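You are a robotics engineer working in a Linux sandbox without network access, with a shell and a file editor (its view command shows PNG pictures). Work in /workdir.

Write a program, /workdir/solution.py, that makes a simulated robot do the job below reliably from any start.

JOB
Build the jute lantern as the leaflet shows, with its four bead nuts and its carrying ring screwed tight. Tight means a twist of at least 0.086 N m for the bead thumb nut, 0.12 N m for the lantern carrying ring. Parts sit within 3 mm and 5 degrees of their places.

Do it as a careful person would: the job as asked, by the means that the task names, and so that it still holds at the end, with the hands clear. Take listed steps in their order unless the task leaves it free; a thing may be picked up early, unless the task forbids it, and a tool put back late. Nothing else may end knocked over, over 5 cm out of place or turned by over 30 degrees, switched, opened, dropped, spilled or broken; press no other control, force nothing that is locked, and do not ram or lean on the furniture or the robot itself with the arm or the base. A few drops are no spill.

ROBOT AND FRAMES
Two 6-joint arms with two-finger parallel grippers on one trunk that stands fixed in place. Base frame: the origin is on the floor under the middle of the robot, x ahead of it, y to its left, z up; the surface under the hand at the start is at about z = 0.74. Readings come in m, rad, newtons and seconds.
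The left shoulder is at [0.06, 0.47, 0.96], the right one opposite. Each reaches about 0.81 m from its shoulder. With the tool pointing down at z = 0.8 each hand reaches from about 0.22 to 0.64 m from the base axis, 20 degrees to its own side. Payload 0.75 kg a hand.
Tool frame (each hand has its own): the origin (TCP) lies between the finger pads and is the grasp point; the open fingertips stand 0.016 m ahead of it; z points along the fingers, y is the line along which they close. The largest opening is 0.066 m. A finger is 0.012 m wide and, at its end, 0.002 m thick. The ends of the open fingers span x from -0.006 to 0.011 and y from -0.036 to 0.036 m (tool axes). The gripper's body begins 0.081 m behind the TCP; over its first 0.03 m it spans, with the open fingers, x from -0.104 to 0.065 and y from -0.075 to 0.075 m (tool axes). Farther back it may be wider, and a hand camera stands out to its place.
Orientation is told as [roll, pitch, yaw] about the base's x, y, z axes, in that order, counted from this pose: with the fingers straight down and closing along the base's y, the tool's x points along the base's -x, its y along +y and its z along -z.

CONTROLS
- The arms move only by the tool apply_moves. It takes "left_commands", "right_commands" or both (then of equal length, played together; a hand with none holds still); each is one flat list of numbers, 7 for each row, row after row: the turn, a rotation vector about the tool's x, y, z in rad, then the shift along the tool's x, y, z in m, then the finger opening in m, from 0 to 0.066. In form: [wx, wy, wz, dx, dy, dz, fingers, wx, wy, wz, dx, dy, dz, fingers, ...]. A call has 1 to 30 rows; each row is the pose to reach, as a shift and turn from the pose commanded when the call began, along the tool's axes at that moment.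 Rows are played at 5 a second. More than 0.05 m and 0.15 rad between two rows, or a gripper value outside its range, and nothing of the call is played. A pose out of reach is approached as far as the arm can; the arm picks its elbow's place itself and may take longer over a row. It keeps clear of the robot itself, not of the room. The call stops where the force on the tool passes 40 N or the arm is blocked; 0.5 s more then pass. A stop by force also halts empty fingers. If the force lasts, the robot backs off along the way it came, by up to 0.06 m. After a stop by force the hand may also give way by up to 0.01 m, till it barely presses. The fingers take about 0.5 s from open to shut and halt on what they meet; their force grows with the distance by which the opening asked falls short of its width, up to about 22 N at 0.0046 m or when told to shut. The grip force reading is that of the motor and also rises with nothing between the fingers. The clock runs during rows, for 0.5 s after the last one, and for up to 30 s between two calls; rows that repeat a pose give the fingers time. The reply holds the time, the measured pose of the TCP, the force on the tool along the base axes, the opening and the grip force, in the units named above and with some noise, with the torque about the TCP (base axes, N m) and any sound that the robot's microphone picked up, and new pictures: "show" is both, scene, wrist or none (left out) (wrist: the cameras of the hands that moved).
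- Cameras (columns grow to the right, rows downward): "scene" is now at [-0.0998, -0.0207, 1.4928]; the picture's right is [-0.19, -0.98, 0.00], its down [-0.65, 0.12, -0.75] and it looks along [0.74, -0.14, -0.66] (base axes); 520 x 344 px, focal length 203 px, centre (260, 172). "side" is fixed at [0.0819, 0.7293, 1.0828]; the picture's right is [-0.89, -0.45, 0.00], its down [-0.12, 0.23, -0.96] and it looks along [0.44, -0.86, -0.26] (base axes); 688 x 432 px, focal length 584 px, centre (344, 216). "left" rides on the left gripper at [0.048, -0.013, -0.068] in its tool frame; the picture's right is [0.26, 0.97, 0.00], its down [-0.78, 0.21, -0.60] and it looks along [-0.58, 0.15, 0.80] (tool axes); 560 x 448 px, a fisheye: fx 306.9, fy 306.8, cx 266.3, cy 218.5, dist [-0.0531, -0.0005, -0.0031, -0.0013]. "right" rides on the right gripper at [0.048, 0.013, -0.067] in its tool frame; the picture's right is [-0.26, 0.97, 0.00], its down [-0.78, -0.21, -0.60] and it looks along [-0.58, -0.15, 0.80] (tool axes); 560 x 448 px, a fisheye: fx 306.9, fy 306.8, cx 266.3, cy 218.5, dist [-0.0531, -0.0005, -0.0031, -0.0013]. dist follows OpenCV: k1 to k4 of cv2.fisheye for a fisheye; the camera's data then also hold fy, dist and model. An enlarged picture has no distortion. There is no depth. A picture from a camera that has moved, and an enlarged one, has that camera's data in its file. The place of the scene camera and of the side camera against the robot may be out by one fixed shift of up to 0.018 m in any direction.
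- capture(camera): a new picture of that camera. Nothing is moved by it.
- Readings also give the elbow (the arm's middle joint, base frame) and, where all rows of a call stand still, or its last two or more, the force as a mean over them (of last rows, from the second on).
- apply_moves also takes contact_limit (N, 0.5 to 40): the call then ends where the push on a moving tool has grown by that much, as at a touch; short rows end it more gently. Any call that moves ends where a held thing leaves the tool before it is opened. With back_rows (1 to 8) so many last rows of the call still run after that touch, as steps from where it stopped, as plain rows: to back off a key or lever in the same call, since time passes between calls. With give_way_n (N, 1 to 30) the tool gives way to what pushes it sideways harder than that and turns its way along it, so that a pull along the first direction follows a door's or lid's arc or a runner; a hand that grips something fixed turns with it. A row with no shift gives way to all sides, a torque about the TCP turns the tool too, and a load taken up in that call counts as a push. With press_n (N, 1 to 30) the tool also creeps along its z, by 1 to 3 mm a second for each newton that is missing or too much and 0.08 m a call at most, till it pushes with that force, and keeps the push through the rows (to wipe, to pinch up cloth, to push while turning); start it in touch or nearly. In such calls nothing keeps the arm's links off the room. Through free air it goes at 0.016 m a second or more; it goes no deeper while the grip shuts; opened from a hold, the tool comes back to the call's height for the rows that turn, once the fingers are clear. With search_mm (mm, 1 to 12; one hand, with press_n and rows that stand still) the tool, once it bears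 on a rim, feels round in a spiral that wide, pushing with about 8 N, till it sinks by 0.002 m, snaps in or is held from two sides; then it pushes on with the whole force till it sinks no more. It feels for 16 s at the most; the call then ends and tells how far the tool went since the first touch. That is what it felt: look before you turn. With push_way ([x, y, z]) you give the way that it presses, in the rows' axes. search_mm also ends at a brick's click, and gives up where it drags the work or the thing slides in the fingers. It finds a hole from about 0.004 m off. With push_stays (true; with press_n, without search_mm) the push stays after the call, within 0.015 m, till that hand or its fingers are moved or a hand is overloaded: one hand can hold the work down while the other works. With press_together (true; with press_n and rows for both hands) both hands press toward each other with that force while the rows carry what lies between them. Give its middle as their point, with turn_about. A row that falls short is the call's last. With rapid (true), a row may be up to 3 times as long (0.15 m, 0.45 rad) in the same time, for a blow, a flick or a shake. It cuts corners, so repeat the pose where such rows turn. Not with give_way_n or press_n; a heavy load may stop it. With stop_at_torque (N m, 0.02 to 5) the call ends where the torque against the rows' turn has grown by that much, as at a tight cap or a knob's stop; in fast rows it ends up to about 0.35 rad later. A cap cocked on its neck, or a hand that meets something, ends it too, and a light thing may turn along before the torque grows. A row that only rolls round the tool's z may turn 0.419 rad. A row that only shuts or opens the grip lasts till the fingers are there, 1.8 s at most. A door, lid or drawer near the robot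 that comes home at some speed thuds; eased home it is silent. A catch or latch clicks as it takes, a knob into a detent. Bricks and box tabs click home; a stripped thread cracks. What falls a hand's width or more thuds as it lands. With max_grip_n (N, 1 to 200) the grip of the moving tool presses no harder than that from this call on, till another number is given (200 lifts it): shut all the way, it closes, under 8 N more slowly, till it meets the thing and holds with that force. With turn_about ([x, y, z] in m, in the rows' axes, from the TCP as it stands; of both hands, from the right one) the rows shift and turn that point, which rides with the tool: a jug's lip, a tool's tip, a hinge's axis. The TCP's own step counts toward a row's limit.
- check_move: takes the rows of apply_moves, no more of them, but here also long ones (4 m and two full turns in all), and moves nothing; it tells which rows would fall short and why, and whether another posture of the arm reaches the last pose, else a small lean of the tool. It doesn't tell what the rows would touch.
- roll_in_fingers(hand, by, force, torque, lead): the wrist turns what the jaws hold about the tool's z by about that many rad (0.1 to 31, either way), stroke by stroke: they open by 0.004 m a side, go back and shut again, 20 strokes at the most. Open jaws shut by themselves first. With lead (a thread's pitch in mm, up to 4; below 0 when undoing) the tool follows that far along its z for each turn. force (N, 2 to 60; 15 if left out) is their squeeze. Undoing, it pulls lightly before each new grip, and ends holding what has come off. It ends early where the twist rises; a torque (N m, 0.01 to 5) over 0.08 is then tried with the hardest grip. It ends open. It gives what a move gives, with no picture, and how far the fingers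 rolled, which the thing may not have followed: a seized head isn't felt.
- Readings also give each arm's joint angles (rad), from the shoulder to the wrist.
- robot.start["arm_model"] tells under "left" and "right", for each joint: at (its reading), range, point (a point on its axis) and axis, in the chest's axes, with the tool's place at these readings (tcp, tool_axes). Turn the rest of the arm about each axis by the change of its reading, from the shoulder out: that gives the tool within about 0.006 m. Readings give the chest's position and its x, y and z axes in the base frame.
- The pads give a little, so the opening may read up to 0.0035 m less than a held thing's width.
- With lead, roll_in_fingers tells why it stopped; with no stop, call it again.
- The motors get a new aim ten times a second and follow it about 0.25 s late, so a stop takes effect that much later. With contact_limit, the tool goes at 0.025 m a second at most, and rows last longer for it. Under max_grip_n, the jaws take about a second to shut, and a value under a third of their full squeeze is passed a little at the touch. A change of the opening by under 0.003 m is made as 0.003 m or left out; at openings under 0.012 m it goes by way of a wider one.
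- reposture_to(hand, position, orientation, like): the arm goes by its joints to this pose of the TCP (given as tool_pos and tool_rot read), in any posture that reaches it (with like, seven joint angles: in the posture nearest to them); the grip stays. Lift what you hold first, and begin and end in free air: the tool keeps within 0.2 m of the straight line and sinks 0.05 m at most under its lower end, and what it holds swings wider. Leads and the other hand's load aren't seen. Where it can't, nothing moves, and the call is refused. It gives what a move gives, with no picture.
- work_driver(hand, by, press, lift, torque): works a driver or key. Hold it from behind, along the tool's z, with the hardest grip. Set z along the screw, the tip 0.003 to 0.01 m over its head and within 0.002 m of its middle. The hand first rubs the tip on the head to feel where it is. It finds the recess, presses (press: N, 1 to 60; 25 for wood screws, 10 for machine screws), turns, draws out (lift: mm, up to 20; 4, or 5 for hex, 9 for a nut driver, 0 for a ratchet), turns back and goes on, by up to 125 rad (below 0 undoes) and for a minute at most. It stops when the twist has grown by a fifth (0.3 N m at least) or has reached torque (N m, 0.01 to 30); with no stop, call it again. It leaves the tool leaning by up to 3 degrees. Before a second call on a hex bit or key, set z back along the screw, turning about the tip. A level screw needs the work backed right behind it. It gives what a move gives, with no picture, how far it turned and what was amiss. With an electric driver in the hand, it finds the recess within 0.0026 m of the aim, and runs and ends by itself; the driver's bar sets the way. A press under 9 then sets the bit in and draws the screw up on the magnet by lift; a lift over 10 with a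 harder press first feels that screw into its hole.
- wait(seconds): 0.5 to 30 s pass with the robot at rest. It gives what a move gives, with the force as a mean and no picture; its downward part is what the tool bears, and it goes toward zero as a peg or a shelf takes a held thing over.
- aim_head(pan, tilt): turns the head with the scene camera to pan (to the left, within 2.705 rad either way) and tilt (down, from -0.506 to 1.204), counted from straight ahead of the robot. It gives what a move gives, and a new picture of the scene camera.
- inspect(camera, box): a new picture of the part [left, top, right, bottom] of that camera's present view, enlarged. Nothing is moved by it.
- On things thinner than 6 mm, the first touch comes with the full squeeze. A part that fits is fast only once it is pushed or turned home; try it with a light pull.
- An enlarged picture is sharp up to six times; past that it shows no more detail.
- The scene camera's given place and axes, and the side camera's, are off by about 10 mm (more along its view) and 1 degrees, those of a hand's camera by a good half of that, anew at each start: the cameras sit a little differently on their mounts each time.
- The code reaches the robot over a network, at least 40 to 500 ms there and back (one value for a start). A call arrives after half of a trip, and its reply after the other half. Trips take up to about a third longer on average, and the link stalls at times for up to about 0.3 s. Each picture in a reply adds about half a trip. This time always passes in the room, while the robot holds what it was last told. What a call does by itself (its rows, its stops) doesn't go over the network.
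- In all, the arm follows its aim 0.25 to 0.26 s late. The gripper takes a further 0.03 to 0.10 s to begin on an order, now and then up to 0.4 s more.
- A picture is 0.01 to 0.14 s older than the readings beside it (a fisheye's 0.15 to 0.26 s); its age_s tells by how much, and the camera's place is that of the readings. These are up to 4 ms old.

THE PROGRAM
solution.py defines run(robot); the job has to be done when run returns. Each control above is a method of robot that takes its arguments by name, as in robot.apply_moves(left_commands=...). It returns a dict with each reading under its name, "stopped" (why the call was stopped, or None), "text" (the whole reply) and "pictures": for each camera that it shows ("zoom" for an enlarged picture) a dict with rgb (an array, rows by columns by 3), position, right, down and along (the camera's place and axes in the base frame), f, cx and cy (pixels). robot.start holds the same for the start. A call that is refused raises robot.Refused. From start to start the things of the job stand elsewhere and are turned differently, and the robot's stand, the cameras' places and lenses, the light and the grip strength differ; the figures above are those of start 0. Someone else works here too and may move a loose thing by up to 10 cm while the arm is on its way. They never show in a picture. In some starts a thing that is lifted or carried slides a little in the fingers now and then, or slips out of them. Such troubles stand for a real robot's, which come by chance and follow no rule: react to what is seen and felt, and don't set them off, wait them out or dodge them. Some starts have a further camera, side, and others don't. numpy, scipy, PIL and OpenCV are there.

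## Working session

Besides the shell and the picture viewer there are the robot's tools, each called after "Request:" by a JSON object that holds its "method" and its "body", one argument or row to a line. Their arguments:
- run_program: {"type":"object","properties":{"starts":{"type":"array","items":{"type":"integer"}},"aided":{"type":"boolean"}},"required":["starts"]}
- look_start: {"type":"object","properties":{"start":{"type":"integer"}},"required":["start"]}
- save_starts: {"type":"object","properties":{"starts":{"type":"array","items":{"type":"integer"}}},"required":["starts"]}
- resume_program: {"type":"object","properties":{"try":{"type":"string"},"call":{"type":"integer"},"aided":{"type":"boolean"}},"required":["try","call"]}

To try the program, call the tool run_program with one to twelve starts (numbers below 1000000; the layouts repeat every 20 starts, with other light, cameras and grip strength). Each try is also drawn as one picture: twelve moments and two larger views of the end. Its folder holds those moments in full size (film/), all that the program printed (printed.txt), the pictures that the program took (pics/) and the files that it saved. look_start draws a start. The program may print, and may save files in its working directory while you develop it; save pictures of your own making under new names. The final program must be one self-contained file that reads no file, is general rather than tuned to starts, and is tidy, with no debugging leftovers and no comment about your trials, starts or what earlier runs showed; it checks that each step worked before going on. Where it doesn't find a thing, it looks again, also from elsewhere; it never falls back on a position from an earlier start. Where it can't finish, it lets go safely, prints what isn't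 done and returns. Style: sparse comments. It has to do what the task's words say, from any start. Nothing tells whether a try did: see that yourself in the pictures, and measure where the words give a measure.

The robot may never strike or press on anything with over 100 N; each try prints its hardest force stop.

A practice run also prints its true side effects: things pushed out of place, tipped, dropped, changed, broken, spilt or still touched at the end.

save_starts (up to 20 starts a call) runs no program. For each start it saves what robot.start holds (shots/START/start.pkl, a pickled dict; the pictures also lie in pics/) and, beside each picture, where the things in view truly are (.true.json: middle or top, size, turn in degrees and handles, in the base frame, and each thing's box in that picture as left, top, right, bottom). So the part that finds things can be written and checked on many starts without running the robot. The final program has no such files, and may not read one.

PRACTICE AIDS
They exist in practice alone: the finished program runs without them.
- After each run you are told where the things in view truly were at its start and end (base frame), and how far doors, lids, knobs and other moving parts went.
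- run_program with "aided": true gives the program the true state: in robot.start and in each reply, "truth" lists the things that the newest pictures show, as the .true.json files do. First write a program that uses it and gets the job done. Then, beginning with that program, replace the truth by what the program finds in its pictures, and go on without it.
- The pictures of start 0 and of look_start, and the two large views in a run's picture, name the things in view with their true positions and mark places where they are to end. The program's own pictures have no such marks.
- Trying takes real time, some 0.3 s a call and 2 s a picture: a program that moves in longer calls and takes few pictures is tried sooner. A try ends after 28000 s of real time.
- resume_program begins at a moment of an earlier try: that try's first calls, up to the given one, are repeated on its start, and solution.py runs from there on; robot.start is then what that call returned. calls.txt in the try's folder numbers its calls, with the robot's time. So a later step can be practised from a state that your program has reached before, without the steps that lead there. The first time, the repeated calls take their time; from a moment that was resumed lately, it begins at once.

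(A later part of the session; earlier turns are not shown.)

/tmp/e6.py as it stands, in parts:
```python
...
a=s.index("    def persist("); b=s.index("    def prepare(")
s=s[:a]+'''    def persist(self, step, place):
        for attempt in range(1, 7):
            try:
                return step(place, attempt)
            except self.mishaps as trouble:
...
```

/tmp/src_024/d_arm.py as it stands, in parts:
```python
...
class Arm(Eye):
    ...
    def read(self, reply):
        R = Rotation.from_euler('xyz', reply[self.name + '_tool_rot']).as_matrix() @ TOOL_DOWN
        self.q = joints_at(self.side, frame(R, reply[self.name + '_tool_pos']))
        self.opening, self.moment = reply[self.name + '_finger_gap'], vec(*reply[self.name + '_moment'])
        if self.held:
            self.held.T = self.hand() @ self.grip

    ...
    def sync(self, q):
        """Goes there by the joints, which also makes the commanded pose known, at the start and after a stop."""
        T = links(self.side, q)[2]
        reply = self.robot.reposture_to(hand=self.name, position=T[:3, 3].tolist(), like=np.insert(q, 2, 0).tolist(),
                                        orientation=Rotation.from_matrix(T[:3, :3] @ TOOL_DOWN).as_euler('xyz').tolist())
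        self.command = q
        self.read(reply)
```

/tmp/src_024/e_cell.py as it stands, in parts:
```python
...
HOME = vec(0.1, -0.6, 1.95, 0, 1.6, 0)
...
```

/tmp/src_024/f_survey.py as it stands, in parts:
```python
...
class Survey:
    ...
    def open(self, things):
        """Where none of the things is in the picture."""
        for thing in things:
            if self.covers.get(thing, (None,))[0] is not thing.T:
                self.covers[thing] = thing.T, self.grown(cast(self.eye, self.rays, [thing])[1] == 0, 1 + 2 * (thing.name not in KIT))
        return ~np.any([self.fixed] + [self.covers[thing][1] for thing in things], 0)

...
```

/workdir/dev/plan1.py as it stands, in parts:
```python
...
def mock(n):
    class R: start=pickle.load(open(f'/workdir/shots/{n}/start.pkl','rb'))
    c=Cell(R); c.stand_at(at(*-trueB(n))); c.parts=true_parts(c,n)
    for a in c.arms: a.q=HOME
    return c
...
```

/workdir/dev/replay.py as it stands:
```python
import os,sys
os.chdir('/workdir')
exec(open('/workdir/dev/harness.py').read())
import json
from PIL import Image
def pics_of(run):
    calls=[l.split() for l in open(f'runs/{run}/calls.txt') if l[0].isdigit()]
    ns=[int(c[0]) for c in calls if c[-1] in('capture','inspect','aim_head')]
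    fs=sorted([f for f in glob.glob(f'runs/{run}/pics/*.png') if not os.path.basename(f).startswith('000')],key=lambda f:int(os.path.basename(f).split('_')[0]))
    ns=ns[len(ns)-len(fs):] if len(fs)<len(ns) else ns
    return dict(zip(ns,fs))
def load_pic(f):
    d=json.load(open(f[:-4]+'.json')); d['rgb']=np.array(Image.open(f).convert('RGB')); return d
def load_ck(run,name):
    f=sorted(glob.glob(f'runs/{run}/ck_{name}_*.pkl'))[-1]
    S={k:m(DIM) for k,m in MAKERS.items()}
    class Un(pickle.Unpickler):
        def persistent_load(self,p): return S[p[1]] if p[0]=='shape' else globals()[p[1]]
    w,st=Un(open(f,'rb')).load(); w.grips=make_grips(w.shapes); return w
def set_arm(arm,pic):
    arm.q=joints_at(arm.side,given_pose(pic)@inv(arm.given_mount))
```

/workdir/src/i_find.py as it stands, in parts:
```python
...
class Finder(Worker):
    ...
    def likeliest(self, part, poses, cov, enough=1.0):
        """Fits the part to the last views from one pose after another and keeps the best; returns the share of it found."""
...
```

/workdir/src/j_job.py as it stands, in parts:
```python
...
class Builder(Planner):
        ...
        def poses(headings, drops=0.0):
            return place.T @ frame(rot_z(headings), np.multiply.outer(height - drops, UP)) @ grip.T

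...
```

```bash
cd /workdir; cat dev/mock.py; cat /tmp/r2.py; cat dev/extra_cap.py; cat tools/build_log.py
```

```text
"""Kinematic dry run of the whole job: python3 dev/mock.py [-v] [-kinds] layouts"""
exec(open('/workdir/dev/harness.py').read())
VERB='-v' in sys.argv
RINGS={1:(-140,-374,-7,-51),5:(-63,-352,-13,-54),6:(-188,-287,49,-27),7:(-145,-289,-31,-46),8:(-69,-411,-9,56),11:(128,-436,-3,57),13:(-71,-278,-13,-54),14:(39,-359,-2,56),15:(-112,-392,-57,-3),9:(30,-345,-2,56)}
OUT=[]
def note(*a):
    if VERB and a[0] not in('insert','shut','   turn','STROKE','grip'): log(*a)
    if a[0]=='PLAN': OUT.append(f'{a[3]and a[3][:3]}{a[4]and a[4][0].upper()}{a[2]:.1f}')
    if a[0]=='TROUBLE': OUT.append(f'!!{a[1]}')
    if a[0]=='ARC': OUT.append(f'arc{a[2][0].upper()}{a[4]-a[5]:.0f}@{a[3]:.0f}')
state=lambda *a:''
class Fake:
    class Refused(Exception): pass
    def __init__(s,n): s.start=pickle.load(open(f'/workdir/shots/{n%20}/start.pkl','rb')); s.T={}; s.gap=dict(left=OPEN,right=OPEN); s.low=1
    def reply(s,stopped=None):
        r=dict(stopped=stopped)
        for k,T in s.T.items(): r.update({k+'_tool_pos':T[:3,3],k+'_tool_rot':Rotation.from_matrix(T[:3,:3]@TOOL_DOWN).as_euler('xyz'),k+'_finger_gap':s.gap[k],k+'_moment':[0,0,0]})
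        return r
    def reposture_to(s,hand,position,orientation,like):
        s.T[hand]=frame(Rotation.from_euler('xyz',orientation).as_matrix()@TOOL_DOWN,position); return s.reply()
    def apply_moves(s,left_commands=None,right_commands=None,**o):
        k='left' if left_commands else 'right'; rows=np.reshape(left_commands or right_commands,(-1,7)); arm=[a for a in s.w.arms if a.name==k][0]
        assert len(rows)<=30 and rows[:,6].min()>=0 and rows[:,6].max()<=OPEN+1e-9
        P=s.T[k]@frame(turn(rows[:,:3]),rows[:,3:6]); STATE['t']+=.2*len(rows)+.9; STATE['calls']+=1
        if 'stop_at_torque' in o and s.place.turned>6: return s.reply('stopped; now the measured')
        s.T[k]=P[-1]; s.gap[k]=max(rows[-1,6],arm.hold.width-MM if arm.hold else 0)
        q=joints_at(arm.side,P); skip=[p for p in s.w.parts if arm.hold and norm(carry(p.T,p.shape.middle)-arm.hand()[:3,3])<.07 and p.name==s.place.kind]
        s.low=min(s.low,clearance(arm.hull(q,np.maximum(rows[:,6],s.gap[k])),s.w.obstacles(arm,skip),.01).min())
        return s.reply()
Arm.trail=lambda self,q,way:np.zeros(6)
def look(self,eyes,subjects=(),*a,**k):
    STATE['t']+=1.5; self.quality=1; return [(1,100)]*len(subjects)
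Cell.look=look
Finder.scan=lambda self:[self.park(a) for a in self.arms]
Finder.survey=lambda *a:None
def examine(self,part):
    self.views=[]; self.peer(*self.spot(part),[part]); return part
Finder.examine=examine
_insert=Worker.insert
def insert(self,arm,place,goal):
    part=arm.held; _insert(self,arm,place,goal); part.T=place.T@place.turn_of(part); arm.take(part)
Worker.insert=insert
Survey.bare=lambda s,p,t:np.ones(len(p),bool)
def setup(n):
    R=Fake(n); w=Builder(R); R.w=w; w.stand_at(at(*-trueB(n))); w.parts=true_parts(w,n); w.overviews=[Survey.__new__(Survey)]
    for p in w.parts:
        if p.name!='panel': p.label=None
    x,y,a,b=RINGS.get(n%20) or list(RINGS.values())[n%10]; Rr=rot_z(np.arctan2(b,a)+np.pi/2)@RING_LYING; sh=w.shapes['ring']
    w.parts.append(Body('ring',resting(sh,Rr,vec(x,y,0)*MM+Rr@sh.middle),sh))
    if n%20==15: P(w,'candle')[0].T=frame(shortest_turn(UP,unit(vec(56.95,-5.94,0))),vec(154.6,-294.9,9.2)*MM); w.leaflet.T=at(.191,-.033,0,2*DEG)
    for a in w.arms: a.sync(HOME)
    return w,R
if __name__=='__main__':
  only=[a[2:] for a in sys.argv if a.startswith('--')]
  for n in [int(a) for a in sys.argv[1:] if a.isdigit()]:
    w,R=setup(n); t0=time.process_time(); STATE['t']=0; line=[]
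    for place in w.places():
        R.place=place; OUT.clear(); R.low=1; t=STATE['t']
        try:
            if only and place.kind not in only: raise Trouble('skip')
            w.persist=lambda step,place:step(place,1)
            w.fit_in(place)
        except Trouble as e:
            if str(e)!='skip': OUT.append(f'FAIL({e})')
            for a in w.arms:
                a.held=a.hold=None; a.sync(HOME)
            if not w.built or w.built[-1].name!=place.kind or norm(w.built[-1].p-place.T[:3,3])>.02:
                c=w.candidates(place); p=min(c,key=lambda p:norm(p.p-place.T[:3,3])); p.T=shifted(place.T,-UP*THREADS.get(place.kind,[0,0])[1]); w.built.append(p)
        if OUT: line.append(f"{place.kind[:3]}: {' '.join(o for i,o in enumerate(OUT) if not i or o!=OUT[i-1])}"+(f' low{R.low/MM:.1f}' if R.low<.5*MM else '')+(f" {STATE['t']-t:.0f}s" if STATE['t']-t>200 else ''))
    print(n,f"{STATE['t']:.0f}s cpu{time.process_time()-t0:.0f} |",' | '.join(line),flush=True)
exec(open('/workdir/dev/replay.py').read())
import re
def ring_looks(run):
    L=open(f'runs/{run}/log.txt').read().split('\n'); i0=[i for i,l in enumerate(L) if 'ARC ring' in l][0]
    for i in range(i0,len(L)):
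        if 'STROKE' in L[i]:
            m=re.search(r'\[(\d+) .*ring (\S+)/\d+ p\[(.*?)\] lean.*yaw(\S+)',L[i-1]); b=re.search(r'look(\d+) q=(\S+).*base \[(.*?)\]',L[i-2])
            yield int(m[1]),at(*np.array(m[3].split(),float)*MM,float(m[4])*DEG),np.array(b[3].split(),float),b[1],b[2],m[2]
def setup(w,P,call,T,b,ring):
    arm=w.arms[0]; move=at(b[1]*MM,b[2]*MM,0,b[0]*DEG)@inv(w.base.T)
    for body in [w.base,*w.built]: body.T=move@body.T
    ring.T=T; calls=[call]
    while calls[0]-1 in P: calls.insert(0,calls[0]-1)
    pics=[load_pic(P[c]) for c in calls]
    set_arm(arm,pics[0]); arm.opening=.0576; w.arms[1].q=HOME
    cams=[arm.camera(),w.head.camera()]
    return cams,[View(p,cams[k==len(pics)-1]) for k,p in enumerate(pics)]
if __name__=='__main__':
  for run in sys.argv[1:]:
    w=load_ck(run,'16'); P=pics_of(run); roof=w.built[-1]; plate=[p for p in w.built if p.name=='plate'][0]
    w.parts=[p for p in w.parts if p.name!='ring']; ring=Body('ring',frame(),w.shapes['ring']); w.parts.append(ring); w.built.append(ring)
    seat=Place('roof', plate, (0, 0, 1), [7]); print(run)
    looks=list(ring_looks(run))
    for call,T,b,n,q,sh in looks[:6:2]+looks[-6:]:
        cams,views=setup(w,P,call,T,b,ring); was=roof.T; out=[]; t=time.process_time()
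        for cov in spread(.3,.7,.7,.3),spread(3,5,3,3):
            roof.T,roof.cov=was,cov
            s=fit(views,w.things(),[roof],[roof],starts=48,rounds=6)[roof][0]
            out.append(f'{s:.2f} {twist_between(was,roof.T)/U} rise {seat.rise(roof)/MM:.1f}')
        roof.T=was
        print('  ',n,q,sh,' | '.join(out),f'{time.process_time()-t:.1f}s')
_play=Arm.play
STEP0=[0]
def play(self,*a,**k):
    if STATE['t']>5000 or STATE['t']-STEP0[0]>1100: raise RuntimeError('time')
    return _play(self,*a,**k)
Arm.play=play
_fit2=Builder.fit_in
def fit2(self,place):
    STEP0[0]=STATE['t']; _fit2(self,place)
Builder.fit_in=fit2
"""Self-contained build that keeps the notes and logs: python3 tools/build_log.py OUT [extra.py]"""
import glob,sys,re
text=''.join(open(f).read() for f in sorted(glob.glob('/workdir/src/*.py')))
lib=open('/workdir/dev/lib.py').read(); h=open('/workdir/dev/harness.py').read()
tail='\nimport glob,os,pickle,sys,time,json\n'+lib[lib.index('np.set_printoptions'):lib.index('PL=[')]
tail+=h[h.index('import traceback'):h.index('_send=Arm.send')]+h[h.index('class Spy'):h.index('def true_start')]+h[h.index('def P(w'):h.index('def restore')]
tail+='''
_fit_in,_prepare=Builder.fit_in,Builder.prepare
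def fit_in(self,place):
    n=len(self.done); log('STEP',n,place.kind); _fit_in(self,place); checkpoint(self,str(n+1))
def prepare(self):
    _prepare(self); checkpoint(self,'0')
Builder.fit_in,Builder.prepare=fit_in,prepare
'''
if len(sys.argv)>2: tail+=open(sys.argv[2]).read()
tail+='run=guarded(run)\n'
out="import os\nos.environ['OPENBLAS_NUM_THREADS']='1'\n"+text+tail
compile(out,'solution.py','exec'); open(sys.argv[1],'w').write(out); print(out.count('\n'),'lines')
```

```bash
cd /workdir; python3 - <<'E'
s=open('dev/mock.py').read()
s=s.replace("Finder.survey=lambda *a:None\n","Finder.survey=lambda *a:None\ndef likeliest(self,part,poses,cov,enough=1):\n    part.T=poses[0]; return 1\nFinder.likeliest=likeliest\n")
s=s.replace("            for a in w.arms:\n                a.held=a.hold=None; a.sync(HOME)\n","            w.done.append(place)\n            for a in w.arms:\n                a.held=a.hold=None; a.sync(HOME)\n")
open('dev/mock.py','w').write(s)
E
export OPENBLAS_NUM_THREADS=1
(python3 dev/mock.py 1 15 7 > /tmp/m_a.txt 2>&1 &) ; python3 dev/mock.py 2 17 10 > /tmp/m_b.txt 2>&1; sleep 8; cat /tmp/m_a.txt /tmp/m_b.txt
```

```text
1 3201s cpu41 | soc: picL4.1 setL4.0 picR2.7 insR2.7 | can: picR3.3 insR3.2 | pos: picL2.7 insL2.7 | pos: picR1.3 insR1.0 | pos: picR0.4 insR0.4 | pos: picL1.4 setL1.4 picR0.2 insR0.1 | pan: picR3.6 insR3.2 | pan: picL1.6 insL1.5 low-1.0 | pan: picR1.8 insR1.7 low-1.0 | pan: picL2.2 hanL2.1 insR0.3 | pla: picL0.5 insL0.4 | nut: picL1.3 insL0.4 arcL40@40 542s | nut: picR1.6 insR0.2 arcR100@40 347s | nut: picL1.4 insL0.3 arcL112@40 339s | nut: picR2.5 insR1.7 arcR160@20 306s | roo: picR0.2 insR0.1 | rin: picR0.3 insR0.2 arcR92@40 536s
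2 3234s cpu42 | soc: picL4.1 setL4.1 picR2.7 insR2.7 | can: picR3.3 insR3.2 | pos: picL2.7 insL2.7 | pos: picR1.3 insR1.0 | pos: picR0.4 insR0.4 | pos: picL1.5 setL1.4 picR0.2 insR0.1 | pan: picR3.6 insR3.2 | pan: picL1.6 insL1.5 low-1.0 | pan: picR1.8 insR1.7 low-1.0 | pan: picL2.2 hanL2.1 insR0.3 | pla: picL0.5 insL0.4 | nut: picR2.0 insR1.3 arcL40@40 542s | nut: picR1.6 insR0.2 arcR100@40 353s | nut: picR1.4 insR0.3 arcL112@40 350s | nut: picR1.1 insR0.1 arcR160@20 321s | roo: picR0.2 insR0.1 | rin: picR0.8 insR0.8 arcR92@40 536s
17 2648s cpu22 | soc: picL1.0 insL0.9 | can: picR0.7 insR0.7 | pos: picL0.3 insL0.2 | pos: picR0.3 insR0.3 | pos: picL0.1 insL0.1 | pos: picR0.1 insR0.1 | pan: picL0.5 insL0.5 | pan: picR0.1 insR0.1 | pan: picL0.1 insL0.1 | pan: picR0.1 insR0.1 | pla: picL0.1 insL0.0 | nut: picL1.0 insL0.1 arcL144@30 343s | nut: picR1.1 insR0.2 arcR136@30 332s | nut: picL0.7 insL0.1 arcL212@0 249s | nut: picR0.6 insR0.1 arcR216@0 217s | roo: picR0.1 insR0.1 | rin: picR1.3 insR0.7 arcL128@40 535s
10 2324s cpu33 | soc: picL1.9 setL1.9 picR0.7 insR0.5 | can: picR0.3 insR0.0 | pos: picR0.1 insR0.1 | pos: picR0.1 insR0.1 | pos: picR0.1 insR0.1 | pos: picR0.1 insR0.1 | pan: picR0.0 insR0.0 | pan: picR1.7 insR1.4 low-1.0 | pan: picR0.0 insR0.0 | pan: picL2.1 hanL2.0 insR0.1 | pla: picR0.2 insR0.0 | nut: picR0.6 insR0.1 arcR216@0 242s | nut: picR0.6 insR0.1 arcR216@0 223s | nut: picR0.6 insR0.1 arcR216@0 218s | nut: picR0.6 insR0.1 arcR216@0 219s | roo: picR0.0 insR0.0 | rin: picR0.4 insR0.2 arcR212@0 329s
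```

```bash
cd /workdir; cat src/d_arm.py src/e_cell.py src/g_grips.py
```

```text
# ---------------------------------------------------------------- the arms

SHOULDER, UPPER_ARM, FOREARM, TOOL = vec(0.06, -0.47, 0.96), vec(0.0597, 0, 0.3), 0.3, 0.1997
JOINT_LOW, JOINT_HIGH = vec(-2.6, -1.6, 0.42, -2.9, 0.15, -2.95), vec(2.6, 1.195, 2.9, 2.9, 2.12, 2.95)
LEVERS = vec(0.75, 0.75, 0.5, 0.25, 0.25, 0.2)
TOOL_DOWN = np.diag([-1.0, 1.0, -1.0])
OPEN = 0.066
# Spread of the joints' zero points, of the arm's footing and of the tool's seat, which the cameras then measure.
ARM_DOUBT = np.r_[vec(1, 1, 1, 2.5, 2.5, 2.5, 0.8, 0.8, 1.5) * DEG, [15 * MM] * 3, [0.5 * DEG] * 3, [1.2 * MM] * 3]


def pointing(heading, tilt, lean=0.0):
    """Tool axes with the fingers tilted from straight down toward the heading and closing across it."""
    return rot_z(heading) @ rot_x(lean) @ rot_y(np.pi - tilt)


def links(side, q):
    """Frames of the upper arm, the forearm and the tool in the robot's frame."""
    q = np.moveaxis(q, -1, 0)
    upper = frame(rot_z(side * q[0]) @ rot_y(q[1]), SHOULDER * [1, side, 1])
    fore = upper @ frame(rot_y(q[2]) @ rot_z(side * q[3]), UPPER_ARM)
    R = rot_y(q[4]) @ rot_z(side * q[5])
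    return upper, fore, fore @ frame(R, UP * FOREARM + R[..., 2] * TOOL)


def joints_at(side, T):
    x, y, z = np.moveaxis(T[..., :3, 3] - TOOL * T[..., :3, 2] - SHOULDER * [1, side, 1], -1, 0)
    upper, crook, heading = norm(UPPER_ARM), np.arctan2(UPPER_ARM[0], UPPER_ARM[2]), np.arctan2(y, x)
    bend = np.arccos(np.clip((x * x + y * y + z * z - upper ** 2 - FOREARM ** 2) / (2 * upper * FOREARM), -1, 1))
    rise = np.arctan2(np.hypot(x, y), z) - np.arctan2(FOREARM * np.sin(bend), upper + FOREARM * np.cos(bend))
    M = rot_y(-rise - bend) @ rot_z(-heading) @ T[..., :3, :3]
    return np.stack([side * heading, rise - crook, bend + crook, side * np.arctan2(M[..., 1, 2], M[..., 0, 2]),
                     np.arccos(np.clip(M[..., 2, 2], -1, 1)), side * np.arctan2(M[..., 2, 1], -M[..., 2, 0])], -1)


def leeway(q):
    """How far the joints are from their nearest limit; below zero where the pose is out of reach."""
    return np.minimum(q - JOINT_LOW, JOINT_HIGH - q).min(-1)


def resampled(path, step):
    """The joint path in rows no longer than step (metres at the hand)."""
    lengths = np.r_[0, np.cumsum(norm(np.diff(path, axis=0) * LEVERS, axis=1))]
    marks = np.linspace(0, lengths[-1], int(lengths[-1] / step) + 2)
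    return np.stack([np.interp(marks, lengths, column) for column in np.transpose(path)], 1)


class Eye:
    def __init__(self, robot, name):
        self.robot, self.name, self.lens = robot, name, Lens(robot.start['pictures'][name])

    def whole(self, camera):
        return View(self.robot.capture(camera=self.name)['pictures'][self.name], camera)

    def close_up(self, camera, point, radius):
        """An enlarged view round the point, if the camera has it in sight."""
        local, size = carry(inv(camera.T), point[None]), self.lens.size
        middle = self.lens.project(local)
        half = np.maximum(size / size.min() * radius * self.lens.f / norm(local), size / 12)
        if local[0, 2] < 0 or not self.lens.shows(middle)[0] or half[0] > 0.3 * size[0]:
            return []
        middle = np.clip(middle[0], half, size - half)
        reply = self.robot.inspect(camera=self.name, box=np.r_[middle - half, middle + half].tolist())
        return [View(reply['pictures']['zoom'], camera)]


class Head(Eye):
    def __init__(self, robot):
        super().__init__(robot, 'scene')
        self.pose = None

    def camera(self):
        return Body(self.name, self.pose.T, cov=self.pose.cov + spread(0.005, 0.005, 0.05, 0.05))

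    def saw(self, camera):
        self.pose = camera


class Arm(Eye):
    def __init__(self, robot, name):
        super().__init__(robot, name)
        self.side = 1 if name == 'right' else -1
        self.footing, self.lag = frame(), np.zeros((3, 6))
        self.range = 0.998 * np.delete(robot.start['arm_model'][name]['range'], 2, 0).T
        self.start_afresh()
        self.held, self.grip, self.hold, self.gap = None, None, None, OPEN
        self.read(robot.start)
        self.command = self.q
        self.given_mount = inv(links(self.side, self.q)[2]) @ given_pose(robot.start['pictures'][name])
        self.mount = Body(name, self.given_mount, cov=spread(0.7, 0.7, 4.5, 6))
        self.spheres = hand_spheres(self.side)
        self.shapes = [make_finger(1), make_finger(-1), make_blocks(palm_boxes(self.side)),
                       make_blocks([((-30, -30, -25), (30, 30, 300))]), make_blocks([((-30, -35, 0), (85, 35, 330))])]

    def start_afresh(self):
        self.errors, self.doubt, self.sights = np.zeros(18), np.diag(ARM_DOUBT ** 2), []
        self.calibrate()

    def read(self, reply):
        R = Rotation.from_euler('xyz', reply[self.name + '_tool_rot']).as_matrix() @ TOOL_DOWN
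        self.q = joints_at(self.side, frame(R, reply[self.name + '_tool_pos']))
        self.opening, self.moment = reply[self.name + '_finger_gap'], vec(*reply[self.name + '_moment'])
        if self.held:
            self.held.T = self.hand() @ self.grip

    def frames(self, q):
        upper, fore, tool = links(self.side, q + self.errors[:6])
        return self.base @ upper, self.base @ fore, self.base @ tool @ self.seat

    def hand(self, q=None):
        return self.frames(self.q if q is None else q)[2]

    def solve(self, T):
        return joints_at(self.side, inv(self.base) @ T @ inv(self.seat)) - self.errors[:6]

    def bodies(self, q=None, gap=None):
        upper, fore, hand = self.frames(self.q if q is None else q)
        half = (self.opening if gap is None else gap) / 2
        poses = [hand @ at(0, half, 0), hand @ at(0, -half, 0), hand, fore, upper]
        return [Body(self.name, T, shape) for T, shape in zip(poses, self.shapes)]

    def hull(self, q, gap, load=None):
        """Spheres that cover the forearm, the hand and its load at each of these joint angles."""
        _, fore, hand = self.frames(q)
        rows = self.spheres if load is None else np.r_[self.spheres, np.insert(load, 4, 0, 1)]
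        points = carry(hand, rows[:, :3]) + (hand[:, :3, 1] * np.reshape(gap, (-1, 1)))[:, None] * rows[:, 4:]
        points = np.concatenate([points, carry(fore, np.outer(np.linspace(0, FOREARM, 9), UP))], 1)
        return np.concatenate([points, np.broadcast_to(np.r_[rows[:, 3], [0.045] * 9][:, None], (*points.shape[:2], 1))], 2)

    def load(self):
        if self.held:
            return np.c_[carry(self.grip, self.held.shape.spheres[:, :3]), self.held.shape.spheres[:, 3]]

    def take(self, part):
        self.held, self.grip = part, inv(self.hand()) @ part.T

    def camera_at(self, errors, q):
        base, seat = nudged(frame(), errors[6:12]) @ self.footing, nudged(frame(), errors[12:])
        return base @ links(self.side, q + errors[:6])[2] @ seat @ self.mount.T

    def sensitivity(self, q):
        now = self.camera_at(self.errors, q)
        return now, np.stack([twist_between(now, self.camera_at(self.errors + step, q)) for step in np.eye(18) * 1e-5], -1) / 1e-5

    def camera(self):
        T, J = self.sensitivity(self.q)
        return Body(self.name, T, cov=J @ self.doubt @ J.T + spread(0.12, 0.12, 0.6, 0.6))

    def saw(self, camera):
        self.sights.append((self.q, camera.T, camera.cov))
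        self.calibrate()

    def calibrate(self):
        """Fits the arm's errors to where its camera was seen to be, trusting recent and nearby sights most."""
        if self.sights:
            q, seen, cov = (np.array(column) for column in zip(*self.sights[-60:]))
            remote = np.minimum(norm((q - q[-1]) * LEVERS, axis=1) / 0.1 + 0.15 * np.arange(len(q))[::-1], 1)
            weights = np.linalg.inv(2 * cov + spread(0.1, 0.1, 0.5, 0.5) * (0.01 + remote ** 2)[:, None, None])
            for _ in range(4):
                now, J = self.sensitivity(q)
                miss = twist_between(now, seen)
                W = weights / (1 + np.einsum('ni,nij,nj->n', miss, weights, miss) / 200)[:, None, None]
                self.doubt = np.linalg.inv(np.einsum('nia,nij,njb->ab', J, W, J) + np.diag(ARM_DOUBT ** -2))
                self.errors = self.errors + self.doubt @ (np.einsum('nia,nij,nj->a', J, W, miss) - self.errors / ARM_DOUBT ** 2)
        self.base, self.seat = nudged(frame(), self.errors[6:12]) @ self.footing, nudged(frame(), self.errors[12:])

    def trail(self, q, way):
        """By how much friction and weight keep each joint off its command when it moves this way (-1, 0 or 1)."""
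        weight = 2.35e-3 * (6.8 * np.sin(q[1] + 0.2) + 4.05 * np.sin(q[1] + q[2]) + 0.3)
        middle = vec(-0.7e-3, 6.5e-3 + weight, 7e-3, 0, 1.5e-3, 0)
        half = vec(2.7e-3, 3.5e-3 + abs(weight), 7e-3, 3e-3, 4.5e-3, 3e-3)
        low, high = middle - half + self.lag[1], middle + half + self.lag[-1]
        return (low + high) / 2 - way * (high - low) / 2

    def send(self, commands, gap, **options):
        commands = np.clip(commands, *self.range)
        poses = links(self.side, np.r_[[self.command], commands])[2]
        steps = twist_between(poses[:-1], poses[1:])
        longest = 0.145 * (2 if options.get('rapid') else 1)
        counts = np.maximum(norm(steps[:, :3], axis=1) / longest, norm(steps[:, 3:], axis=1) / 0.048).astype(int) + 1
        commands = np.concatenate([np.linspace(a, b, n + 1)[1:] for a, b, n in zip([self.command, *commands], commands, counts)])
        gaps = np.repeat(gap + 0 * counts, counts)
        for row in range(0, len(commands), 30):
            some, gap = commands[row:row + 30], gaps[row:row + 30]
            poses = inv(links(self.side, self.command)[2]) @ links(self.side, some)[2]
            rows = np.c_[turn_vector(poses[:, :3, :3]), poses[:, :3, 3], gap]
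            reply = self.robot.apply_moves(**{self.name + '_commands': rows.ravel().tolist()}, **options)
            self.command, self.gap = some[-1], gap[-1]
            self.read(reply)
            if reply['stopped']:
                self.command = self.q - self.trail(self.q, 0)
                with suppress(self.robot.Refused):
                    self.sync(self.command)
                raise Stopped(f'the {self.name} arm was {reply["stopped"]}')

    def play(self, path, free=True, rest=0, gap=None, **options):
        """Runs through the joint path, commanding each joint ahead by what its friction holds it back."""
        steps = np.diff(np.r_[[self.q], path], axis=0)
        moving = np.abs(steps).sum(0) > vec(0.3, 0.3, 0.5, 1.5, 1.2, 1.5) * 1e-3
        ways = np.sign(steps) * moving
        commands = [q - self.trail(q, way) for q, way in zip(path, ways)]
        gap = self.gap if gap is None else np.pad(gap, (1, rest), 'edge')
        self.send(np.array([self.q - self.trail(self.q, 0.7 * ways[0])] + commands + commands[-1:] * rest), gap, **options)
        if free:
            for j, way in enumerate(ways[-1].astype(int)):
                if way and np.all(ways[-3:, j] == way):
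                    miss = np.clip(self.q[j] - path[-1][j], -6e-3, 6e-3)
                    self.lag[way, j] = np.clip(self.lag[way, j] + 0.3 * miss, -0.015, 0.015)

    def slide(self, goal, step=0.012, free=True, rest=0, partly=False):
        """Moves the hand along a straight line; with partly, as far as the arm can."""
        start = self.hand()
        twist = twist_between(start, goal)
        count = int(max(norm(twist[3:]), 0.15 * norm(twist[:3])) / step) + 1
        path = self.solve(between(start, goal, np.arange(1, count + 1) / count))
        fine = np.minimum.accumulate((leeway(path) > -0.08) & (np.abs(np.diff(np.r_[[self.q], path], axis=0)).max(1) < 0.8))
        if not (fine[-1] or partly):
            raise Trouble(f'the {self.name} arm does not reach that far')
        if fine[0]:
            self.play(path[fine], free, rest)

    def set_gap(self, gap, rest=0, **options):
        self.send(np.array([self.command] * (1 + rest)), float(np.clip(gap, 0, OPEN)), **options)

    def has_crept(self):
        was = self.hand()
        self.set_gap(self.gap)
        return norm(twist_between(was, self.hand())[3:]) > 0.8 * MM

    def sync(self, q):
        """Goes there by the joints, which also makes the commanded pose known, at the start and after a stop."""
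        T = links(self.side, q)[2]
        reply = self.robot.reposture_to(hand=self.name, position=T[:3, 3].tolist(), like=np.insert(q, 2, 0).tolist(),
                                        orientation=Rotation.from_matrix(T[:3, :3] @ TOOL_DOWN).as_euler('xyz').tolist())
        self.command = q
        self.read(reply)

# ---------------------------------------------------------------- the workplace: routes and looks

HOME = vec(0.1, -0.6, 1.95, 0, 1.6, 0)


def grid(*axes):
    return [a.ravel() for a in np.meshgrid(*axes, indexing='ij')]


def found_share(result):
    return sum(share * count for share, count in result) / max(sum(count for _, count in result), 1)


class Cell:
    """Everything is kept in the kit's frame, whose origin lies on the mat under the middle of the lantern's base."""

    def __init__(self, robot):
        self.robot, self.head = robot, Head(robot)
        self.arms = [Arm(robot, 'right'), Arm(robot, 'left')]
        self.shapes = {name: make(DIM) for name, make in MAKERS.items()}
        self.bench = Body('bench', frame(), self.shapes['bench'])
        self.base = Body('base', frame(), self.shapes['base'], spread(0.01, 0.2, 0.3, 0.02))
        self.landmarks, self.parts, self.built = [self.bench, self.base], [], self.base.riders
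        self.leaflet = Body('leaflet', at(0.16, 0, 0), make_leaflet())
        self.trunk = Body('trunk', frame(), make_blocks([((-300, -620, 0), (185, 620, 845)), ((-200, -120, 0), (20, 120, 1600))]))

    def stand_at(self, T):
        """Sets where the robot's own frame lies, as far as the head camera tells."""
        self.trunk.T = T
        for arm in self.arms:
            arm.footing = T
            arm.calibrate()

    def other(self, arm):
        return self.arms[1 - self.arms.index(arm)]

    def things(self):
        return self.landmarks + self.parts + [self.leaflet] + self.arms[0].bodies() + self.arms[1].bodies()

    def obstacles(self, arm, skip=(), with_other=True):
        things = [thing for thing in self.landmarks + self.parts if thing not in skip and thing is not arm.held]
        return things + [self.leaflet, self.trunk] + (self.other(arm).bodies() if with_other else [])

    def route(self, arm, goal, gap, wide):
        """A joint path that keeps clear of all things, timed by how much room it has; None if there is none."""
        def away(q):
            return norm((q[:, None] - ends) * LEVERS, axis=2)

        def room(q):
            widest = gaps + (gaps.max() - gaps) * np.clip(away(q) / 0.03 - 1, 0, 1)
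            return clearance(arm.hull(q, widest.min(1), load), things, 0.045)

        def spare(q):
            return room(q) - np.minimum(tight - 0.3 * np.abs(tight) - MM + 7 * wide * away(q), wide).min(1)
< truncated lines 293-302 >
...lift, [0, -1, 0, 0, 0.7, 0]) + np.outer(fold, [0, -0.7, 1, 0, -0.3, 0]))
        nodes = np.concatenate(nodes)
        pairs, mix = nodes[random.integers(len(nodes), size=(2, 50))], random.random((50, 6))
        nodes = np.r_[nodes, pairs[0] * mix + pairs[1] * (1 - mix) + random.normal(size=(50, 6)) * 0.1]
        nodes = np.r_[ends, nodes[2:][leeway(nodes[2:]) > 0]]
        nodes = nodes[np.r_[True, True, spare(nodes[2:]) > 0]]
        cost, checked = norm((nodes[:, None] - nodes) * LEVERS, axis=2) + 0.03, set()
        while len(checked) < 500:
            far, before = dijkstra(cost, indices=0, return_predecessors=True)
            if not np.isfinite(far[1]):
                break
            way = [1]
            while way[0]:
                way.insert(0, before[way[0]])
            for edge in zip(way, way[1:]):
                if edge not in checked:
                    checked.add(edge)
                    if spare(resampled(nodes[list(edge)], 0.015)).min() < 0:
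                        cost[edge] = cost[edge[::-1]] = np.inf
                        cost[edge, :] += 0.001 * len(checked)
                        break
            else:
                path = resampled(nodes[way], 0.01)
                left = np.linspace(0.01 * len(path), 0, len(path))
                pace = np.clip(np.minimum(0.9 * room(path), 0.012 + 0.5 * left), 0.008, 0.04)
                times = np.r_[0, np.cumsum(norm(np.diff(path, axis=0) * LEVERS, axis=1) / pace[1:])]
                marks = np.linspace(0, times[-1], int(times[-1]) + 2)[1:]
                return np.stack([np.interp(marks, times, column) for column in path.T], 1)

    def travel(self, arm, goal, gap=None, rest=3):
        """Goes there by a free way, and changes the opening once the fingers are in the clear."""
        gap = arm.gap if gap is None else gap
        for wide in (0.022, 0.011, 0.005):
            path = self.route(arm, goal, gap, wide)
            if path is not None:
                gone = norm((path - arm.q) * LEVERS, axis=1)
                return arm.play(path, rest=rest, gap=np.where(np.maximum.accumulate(gone) < min(0.06, gone[-1] / 2), arm.gap, gap))
        raise Trouble(f'the {arm.name} arm finds no free way')

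    def park(self, arm):
        if np.abs(arm.q - HOME).max() > 0.1:
            self.travel(arm, HOME, rest=0)

    def in_sight(self, eye, points, things):
        """The share of the points that nothing hides from there."""
        distance = norm(points - eye, axis=1)
        return np.mean(cast(eye, unit(points - eye), things)[0] > distance)

    def viewpoint(self, arm, target, radius, wish, skip=(), near=0.14, also=()):
        """Joint angles from which the hand's camera sees the target, and also these sets of points.

        wish rates heading, elevation and distance.
        """
        heading, rise, far = grid(np.arange(-180, 180, 15) * DEG, vec(12, 22, 34, 47, 60, 72) * DEG, near + vec(0, 0.05, 0.11, 0.18, 0.27, 0.38))
        R = pointing(heading, np.pi / 2 - rise - 0.9)
        eyes = target - far[:, None] * np.c_[np.cos(heading) * np.cos(rise), np.sin(heading) * np.cos(rise), -np.sin(rise)]
        q = arm.solve(frame(R, eyes - R @ arm.mount.p))
        cost = wish(heading, rise, far) + 0.5 * norm((q - arm.q) * LEVERS, axis=1) + np.where(leeway(q) > 0.03, 0, np.inf)
        best = np.argsort(cost)[:min(np.isfinite(cost).sum(), 120)]
        if len(best):
            best = best[clearance(arm.hull(q[best], arm.opening, arm.load()), self.obstacles(arm), 0.04) > 0.03][:40]
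        sights, things = [target + radius * np.r_[circle(8), [UP]], *also], self.obstacles(arm, skip)
        cost = [cost[k] - 2 * sum(self.in_sight(eyes[k], points, things) for points in sights) for k in best]
        return q[best[np.argmin(cost)]] if len(best) else None

    def lock_on(self, view):
        """Finds a camera's pose from a rough guess, trying other guesses until the picture agrees."""
        camera, random, trials = view.camera, np.random.default_rng(2), []
        guess, cov = camera.T, camera.cov
        for n in range(14):
            camera.T, camera.cov = nudged(guess, random.multivariate_normal(np.zeros(6), cov) * (n > 0)), 2 * cov
            result = fit([view], self.things(), [camera], self.landmarks + self.parts, starts=64, rounds=6)
            trials.append((found_share(result.values()), camera.T, camera.cov))
            if trials[-1][0] > 0.55:
                break
        share, T, sure = max(trials, key=first)
        note('LOCK', camera.name, len(trials), share)
        camera.T, camera.cov = (T, 9 * sure + spread(0.15, 0.15, 0.8, 0.8)) if share > 0.42 else (guess, cov)
        return share > 0.42

    def look(self, eyes, subjects=(), spots=(), starts=12):
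        """Measures the cameras' and the subjects' poses; returns how much of each subject's outline was found.

        The built parts help to place the base, except for a nut in the hand: they have play on the rods that it has to meet.
        """
        things, views, cameras, locked = self.things(), [], [eye.camera() for eye in eyes], True
        for eye, camera in zip(eyes, cameras):
            if eye is not self.head:
                views.append(eye.whole(camera))
                if np.trace(camera.cov[3:, 3:]) > (4 * MM) ** 2:
                    locked &= self.lock_on(views[-1])
            for point, radius in spots:
                views += eye.close_up(camera, point, radius)
        self.base.cov = self.base.cov + spread(0.005, 0.02, 0.04, 0.01)
        threading = any(arm.held and arm.held.name == 'nut' for arm in self.arms) and len(eyes) > 1
        known = self.landmarks + [part for part in self.built if part not in subjects and not threading]
        result = fit(views, things, [*cameras, self.base, *subjects], [*known, *subjects], starts=starts)
        self.views, self.quality = views, found_share([result[thing] for thing in known]) * locked
        if self.quality > 0.3:
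            for eye, camera in zip(eyes, cameras):
                eye.saw(camera)
        for arm in self.arms:
            if arm.held in subjects:
                arm.take(arm.held)
        return [result[subject] for subject in subjects]

    def jostled(self):
        """The base has some play in its cradle, and may have used it; it lies flat unless it is clearly tipped."""
        if lean_of(self.base.T) < 1.2 * DEG:
            move = at(*self.base.p[:2], 0, yaw_of(self.base.T)) @ inv(self.base.T)
            for body in [self.base, *self.built]:
                body.T = move @ body.T
        self.base.cov = spread(0.02, 0.5, 0.7, 0.04)

    def find_base(self):
        self.base.cov = spread(1.5, 1.5, 2.5, 1.5)
        self.look([self.head], spots=[(0.06 * UP, 0.12)], starts=48)
        self.jostled()

    def find_mount(self, arm):
        """Places the hand's camera against the fingers that it sees."""
        fingers = [Body('finger', at(0, way * arm.opening / 2, 0), shape) for way, shape in zip((1, -1), arm.shapes)]
        trial = Body(arm.name, arm.mount.T, cov=arm.mount.cov)
        result = fit([arm.whole(trial)], fingers, [trial], starts=64, rounds=6)
        if found_share(result.values()) > 0.6:
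            arm.mount.T, arm.mount.cov = trial.T, 4 * trial.cov + spread(0.1, 0.1, 0.2, 0.2)
            arm.calibrate()
        return found_share(result.values())

# ---------------------------------------------------------------- grips, and the choice among them

TIP = vec(3.9, 0, 16) * MM


def spins(count):
    return frame(rot_z(np.arange(count) * LAP / count))


class Grips:
    """A table of ways to hold a part: the hand's pose T in the part's frame, the width held, the way out and a cost."""

    def __init__(self, **columns):
        vars(self).update(columns)

    def __getitem__(self, rows):
        return Grips(**{name: column[rows] for name, column in vars(self).items()})

    def __add__(self, more):
        return Grips(**{name: np.concatenate([column, getattr(more, name)]) for name, column in vars(self).items()})

    def moved(self, by):
        return Grips(**{**vars(self), 'T': by @ self.T})

    def gap(self, share=1.0):
        return np.minimum(self.width + share * self.spare, OPEN)


def grips_on(shape, R, point, past, width, cost, spare=14, upward=False):
    """The fingertips go past the point by so many mm, open wider than the part by spare, and leave backward or upward."""
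    each = np.ones(len(R))
    tip = (point + R[:, :, 2] * np.reshape(past, (-1, 1))) * MM
    away = np.outer(each, UP) if upward else -R[:, :, 2]
    inside = np.where(away > 0, shape.corners.max(0) - tip, tip - shape.corners.min(0)) + 5 * MM * np.abs(R[:, :, 0])
    back = (inside / np.maximum(np.abs(away), 1e-6)).min(1) + 0.02
    grips = Grips(T=frame(R, tip - R @ TIP), out=(away[:, None] @ R)[:, 0] * back[:, None],
                  width=width * each * MM, spare=spare * each * MM, cost=cost * each)
    hand = hand_spheres(1)
    points = carry(grips.T, hand[:, :3]) + (R[:, :, 1] * grips.gap(0.5)[:, None])[:, None] * hand[:, 4:]
    return grips[clearance(np.insert(points, 3, hand[:, 3], 2), [Body('part', frame(), shape)], MM) > 0]


def tilts(limit, step=7):
    return np.arange(-(limit // step), limit // step + 1) * step * DEG


def make_grips(shapes):
    grips = {}

    def add(name, *row, **options):
        more = grips_on(shapes[name.split()[-1]], *row, **options)
        grips[name] = grips[name] + more if name in grips else more

    tilt, lean = grid(tilts(70, 5), tilts(10, 5))
    add('socket', pointing(0, tilt, lean), np.outer(12 + 2.5 * (np.abs(tilt) > 0.9), UP), 2, 50, 0.4 * tilt ** 2 + 12 * lean ** 2, spare=12)
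    tilt, way = grid(np.union1d(tilts(22, 1), tilts(60, 6)), [-1, 1])
    add('socket', pointing(0, tilt), np.outer(way, [0, 23, 0]) + [0, 0, 12], 2, 6, 1.5 + 0.4 * tilt ** 2, spare=9, upward=True)
    tilt, lean, height = grid(tilts(84, 6), tilts(10, 5), [22, 33])
    add('candle', pointing(0, tilt, lean), np.outer(height, UP), 1, 38, 0.4 * tilt ** 2 + 12 * lean ** 2, spare=12)
    tilt = tilts(144, 12)[np.abs(tilts(144, 12)) > 1.6]
    add('candle', pointing(0, tilt), (0, 0, 22), 1, 38, 0.5, spare=12)
    heading, tilt, height, past = grid(np.arange(8) * 45 * DEG, tilts(77), [40, 55, 70, 85, 95], [8, 3])
    corner = np.abs(np.sin(2 * heading))
    add('post', pointing(heading, tilt), np.outer(height, UP), past, 20 + 8.3 * corner,
        0.4 * tilt ** 2 + 1.5 * corner + ((height - 75) / 60) ** 2 + 0.4 * (past < 8))
    tilt, along, height = grid(tilts(84), [-30, -18, 0, 18, 30], [78, 90])
    add('panel', pointing(np.pi / 2, tilt), np.c_[0 * along, along, height], 5, 5, 0.4 * tilt ** 2 + (along / 45) ** 2, spare=11)
    tilt, way, height = grid(vec(49, 63, 77, 91) * DEG, [-1, 1], [45, 62])
    add('panel', pointing(np.pi / 2, way * tilt), np.c_[0 * way, -30 * way, height], 5, 5, 0.6 + 0.4 * tilt ** 2, spare=11)
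    tilt, way, along = grid(tilts(63), [-1, 1], [-14, 0, 14])
    add('plate', pointing(0, tilt), np.c_[along, way * 46.75, 0 * way + 3], 1, 30.3, 0.4 * tilt ** 2 + (along / 20) ** 2, upward=True)
    heading, tilt = grid(np.arange(0, 90, 10) * DEG, tilts(70))
    add('roof', pointing(heading, tilt), (0, 0, 62), 2, 2 * DIM['knob'], 0.4 * tilt ** 2)
    tilt = tilts(77)
    add('nut', pointing(0, tilt), (0, 0, 0), 3.5, 20.5, 0.4 * tilt ** 2)
    add('nut', pointing(0, tilt), (0, 0, 0), 1.0, 20.5, 1 + 0.4 * tilt ** 2, spare=9)
    loop = 2 * (DIM['ring'] + DIM['ring_t'])
    length = DIM['ring_z'] + loop / 2
    tilt, skew = grid(tilts(154), tilts(44, 22))
    add('ring', rot_y(skew) @ pointing(np.pi / 2, tilt), (0, 0, DIM['ring_z']), 2.5, loop, 0.2 * tilt ** 2 + 1.5 * np.abs(skew))
    tilt, heading = grid(tilts(147)[np.abs(tilts(147)) > 1.1], np.pi / 2 + tilts(20, 10))
    add('ring', pointing(heading, tilt), (0, 0, 6.5), 3, 2 * DIM['hub'], 0.3 + 0.2 * tilt ** 2 + np.abs(np.cos(heading)))
    add('ring', rot_y(np.pi / 2) @ pointing(np.pi / 2, tilts(154)), (0, 0, length / 2), 2.5, length, 1.5)
    tilt = tilts(70, 10)
    add('turn nut', pointing(0, tilt), (0, 0, 0.5), 3.5, 20.5, 0.5 * tilt ** 2, spare=9)
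    add('turn ring', pointing(np.pi / 2, tilt), (0, 0, DIM['ring_z']), 4, loop, 0.5 * tilt ** 2, spare=18)
    return grips


# The turns that leave a part as it is; some may also be taken up the other way round.
TURNS = dict(socket=spins(60), candle=spins(48), post=spins(1), panel=spins(2), plate=spins(4), roof=spins(4), nut=spins(24),
             ring=spins(2))
FLIPS = dict(post=frame(turn(np.pi * unit(vec(1, 1, 0))), UP * DIM['post_h'] * MM), nut=frame(rot_x(np.pi)))


class Stage:
    """The cost of each grip on a part at each of its poses, for one arm; room for the hand is checked on demand."""

    def __init__(self, arm, grips, poses, rise, things, spare=1.0, lax=False):
        self.arm, self.grips, self.poses, self.things, self.gap = arm, grips, poses, things, grips.gap(spare)
        self.least = -(4 if lax else 2) * MM
        T = poses[:, None] @ grips.T
        back = (T[..., :3, :3] @ grips.out[..., None])[..., 0]
        self.q = np.stack([arm.solve(shifted(T, step)) for step in (0, back, back / 2, UP * rise, UP * rise / 3)])
        free = np.maximum(leeway(self.q).min(0), -1)
        fine = (free > -0.025 * lax) & (np.abs(self.q - self.q[0]).max((0, 3)) < 1.2)
        self.cost = np.where(fine, 0.5 * np.exp(-free / 0.12) + 0.03 * self.q[0, ..., 3] ** 2, np.inf)
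        self.checked = ~fine

    def check(self, bound, count):
        """Checks the entries with the lowest bound on the whole plan's cost."""
        bound = np.where(self.checked, np.inf, bound)
        k, j = np.unravel_index(np.argsort(bound, axis=None)[:min(np.isfinite(bound).sum(), count)], bound.shape)
        room = np.full(len(k), 0.012)
        for n, q in enumerate(self.q):
            live = room > self.least
            if live.any():
                gap = self.gap[j[live]] if n < 3 else self.grips.width[j[live]]
                room[live] = np.minimum(room[live], clearance(self.arm.hull(q[k[live], j[live]], gap), self.things, 0.012))
        self.cost[k, j] += np.where(room > self.least, 3 * np.exp(-np.maximum(room, self.least) / (2 * MM)), np.inf)
        self.checked[k, j] = True


def cheapest(*stages, limit=np.inf):
    """The cheapest grip that serves all the stages: its cost, its row and the part's pose at each stage."""
    for n in range(200):
        lows = [stage.cost.min(0) for stage in stages]
        total = stages[0].grips.cost + sum(lows)
        j = int(total.argmin())
        picks = [int(stage.cost[:, j].argmin()) for stage in stages]
        if not total[j] < limit:
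            break
        if all(stage.checked[k, j] for stage, k in zip(stages, picks)):
            return total[j], j, [stage.poses[k] for stage, k in zip(stages, picks)]
        for stage, low in zip(stages, lows):
            stage.check(stage.cost + total - np.where(np.isfinite(low), low, 0), 100 + 20 * n)
    return np.inf, None, None
```

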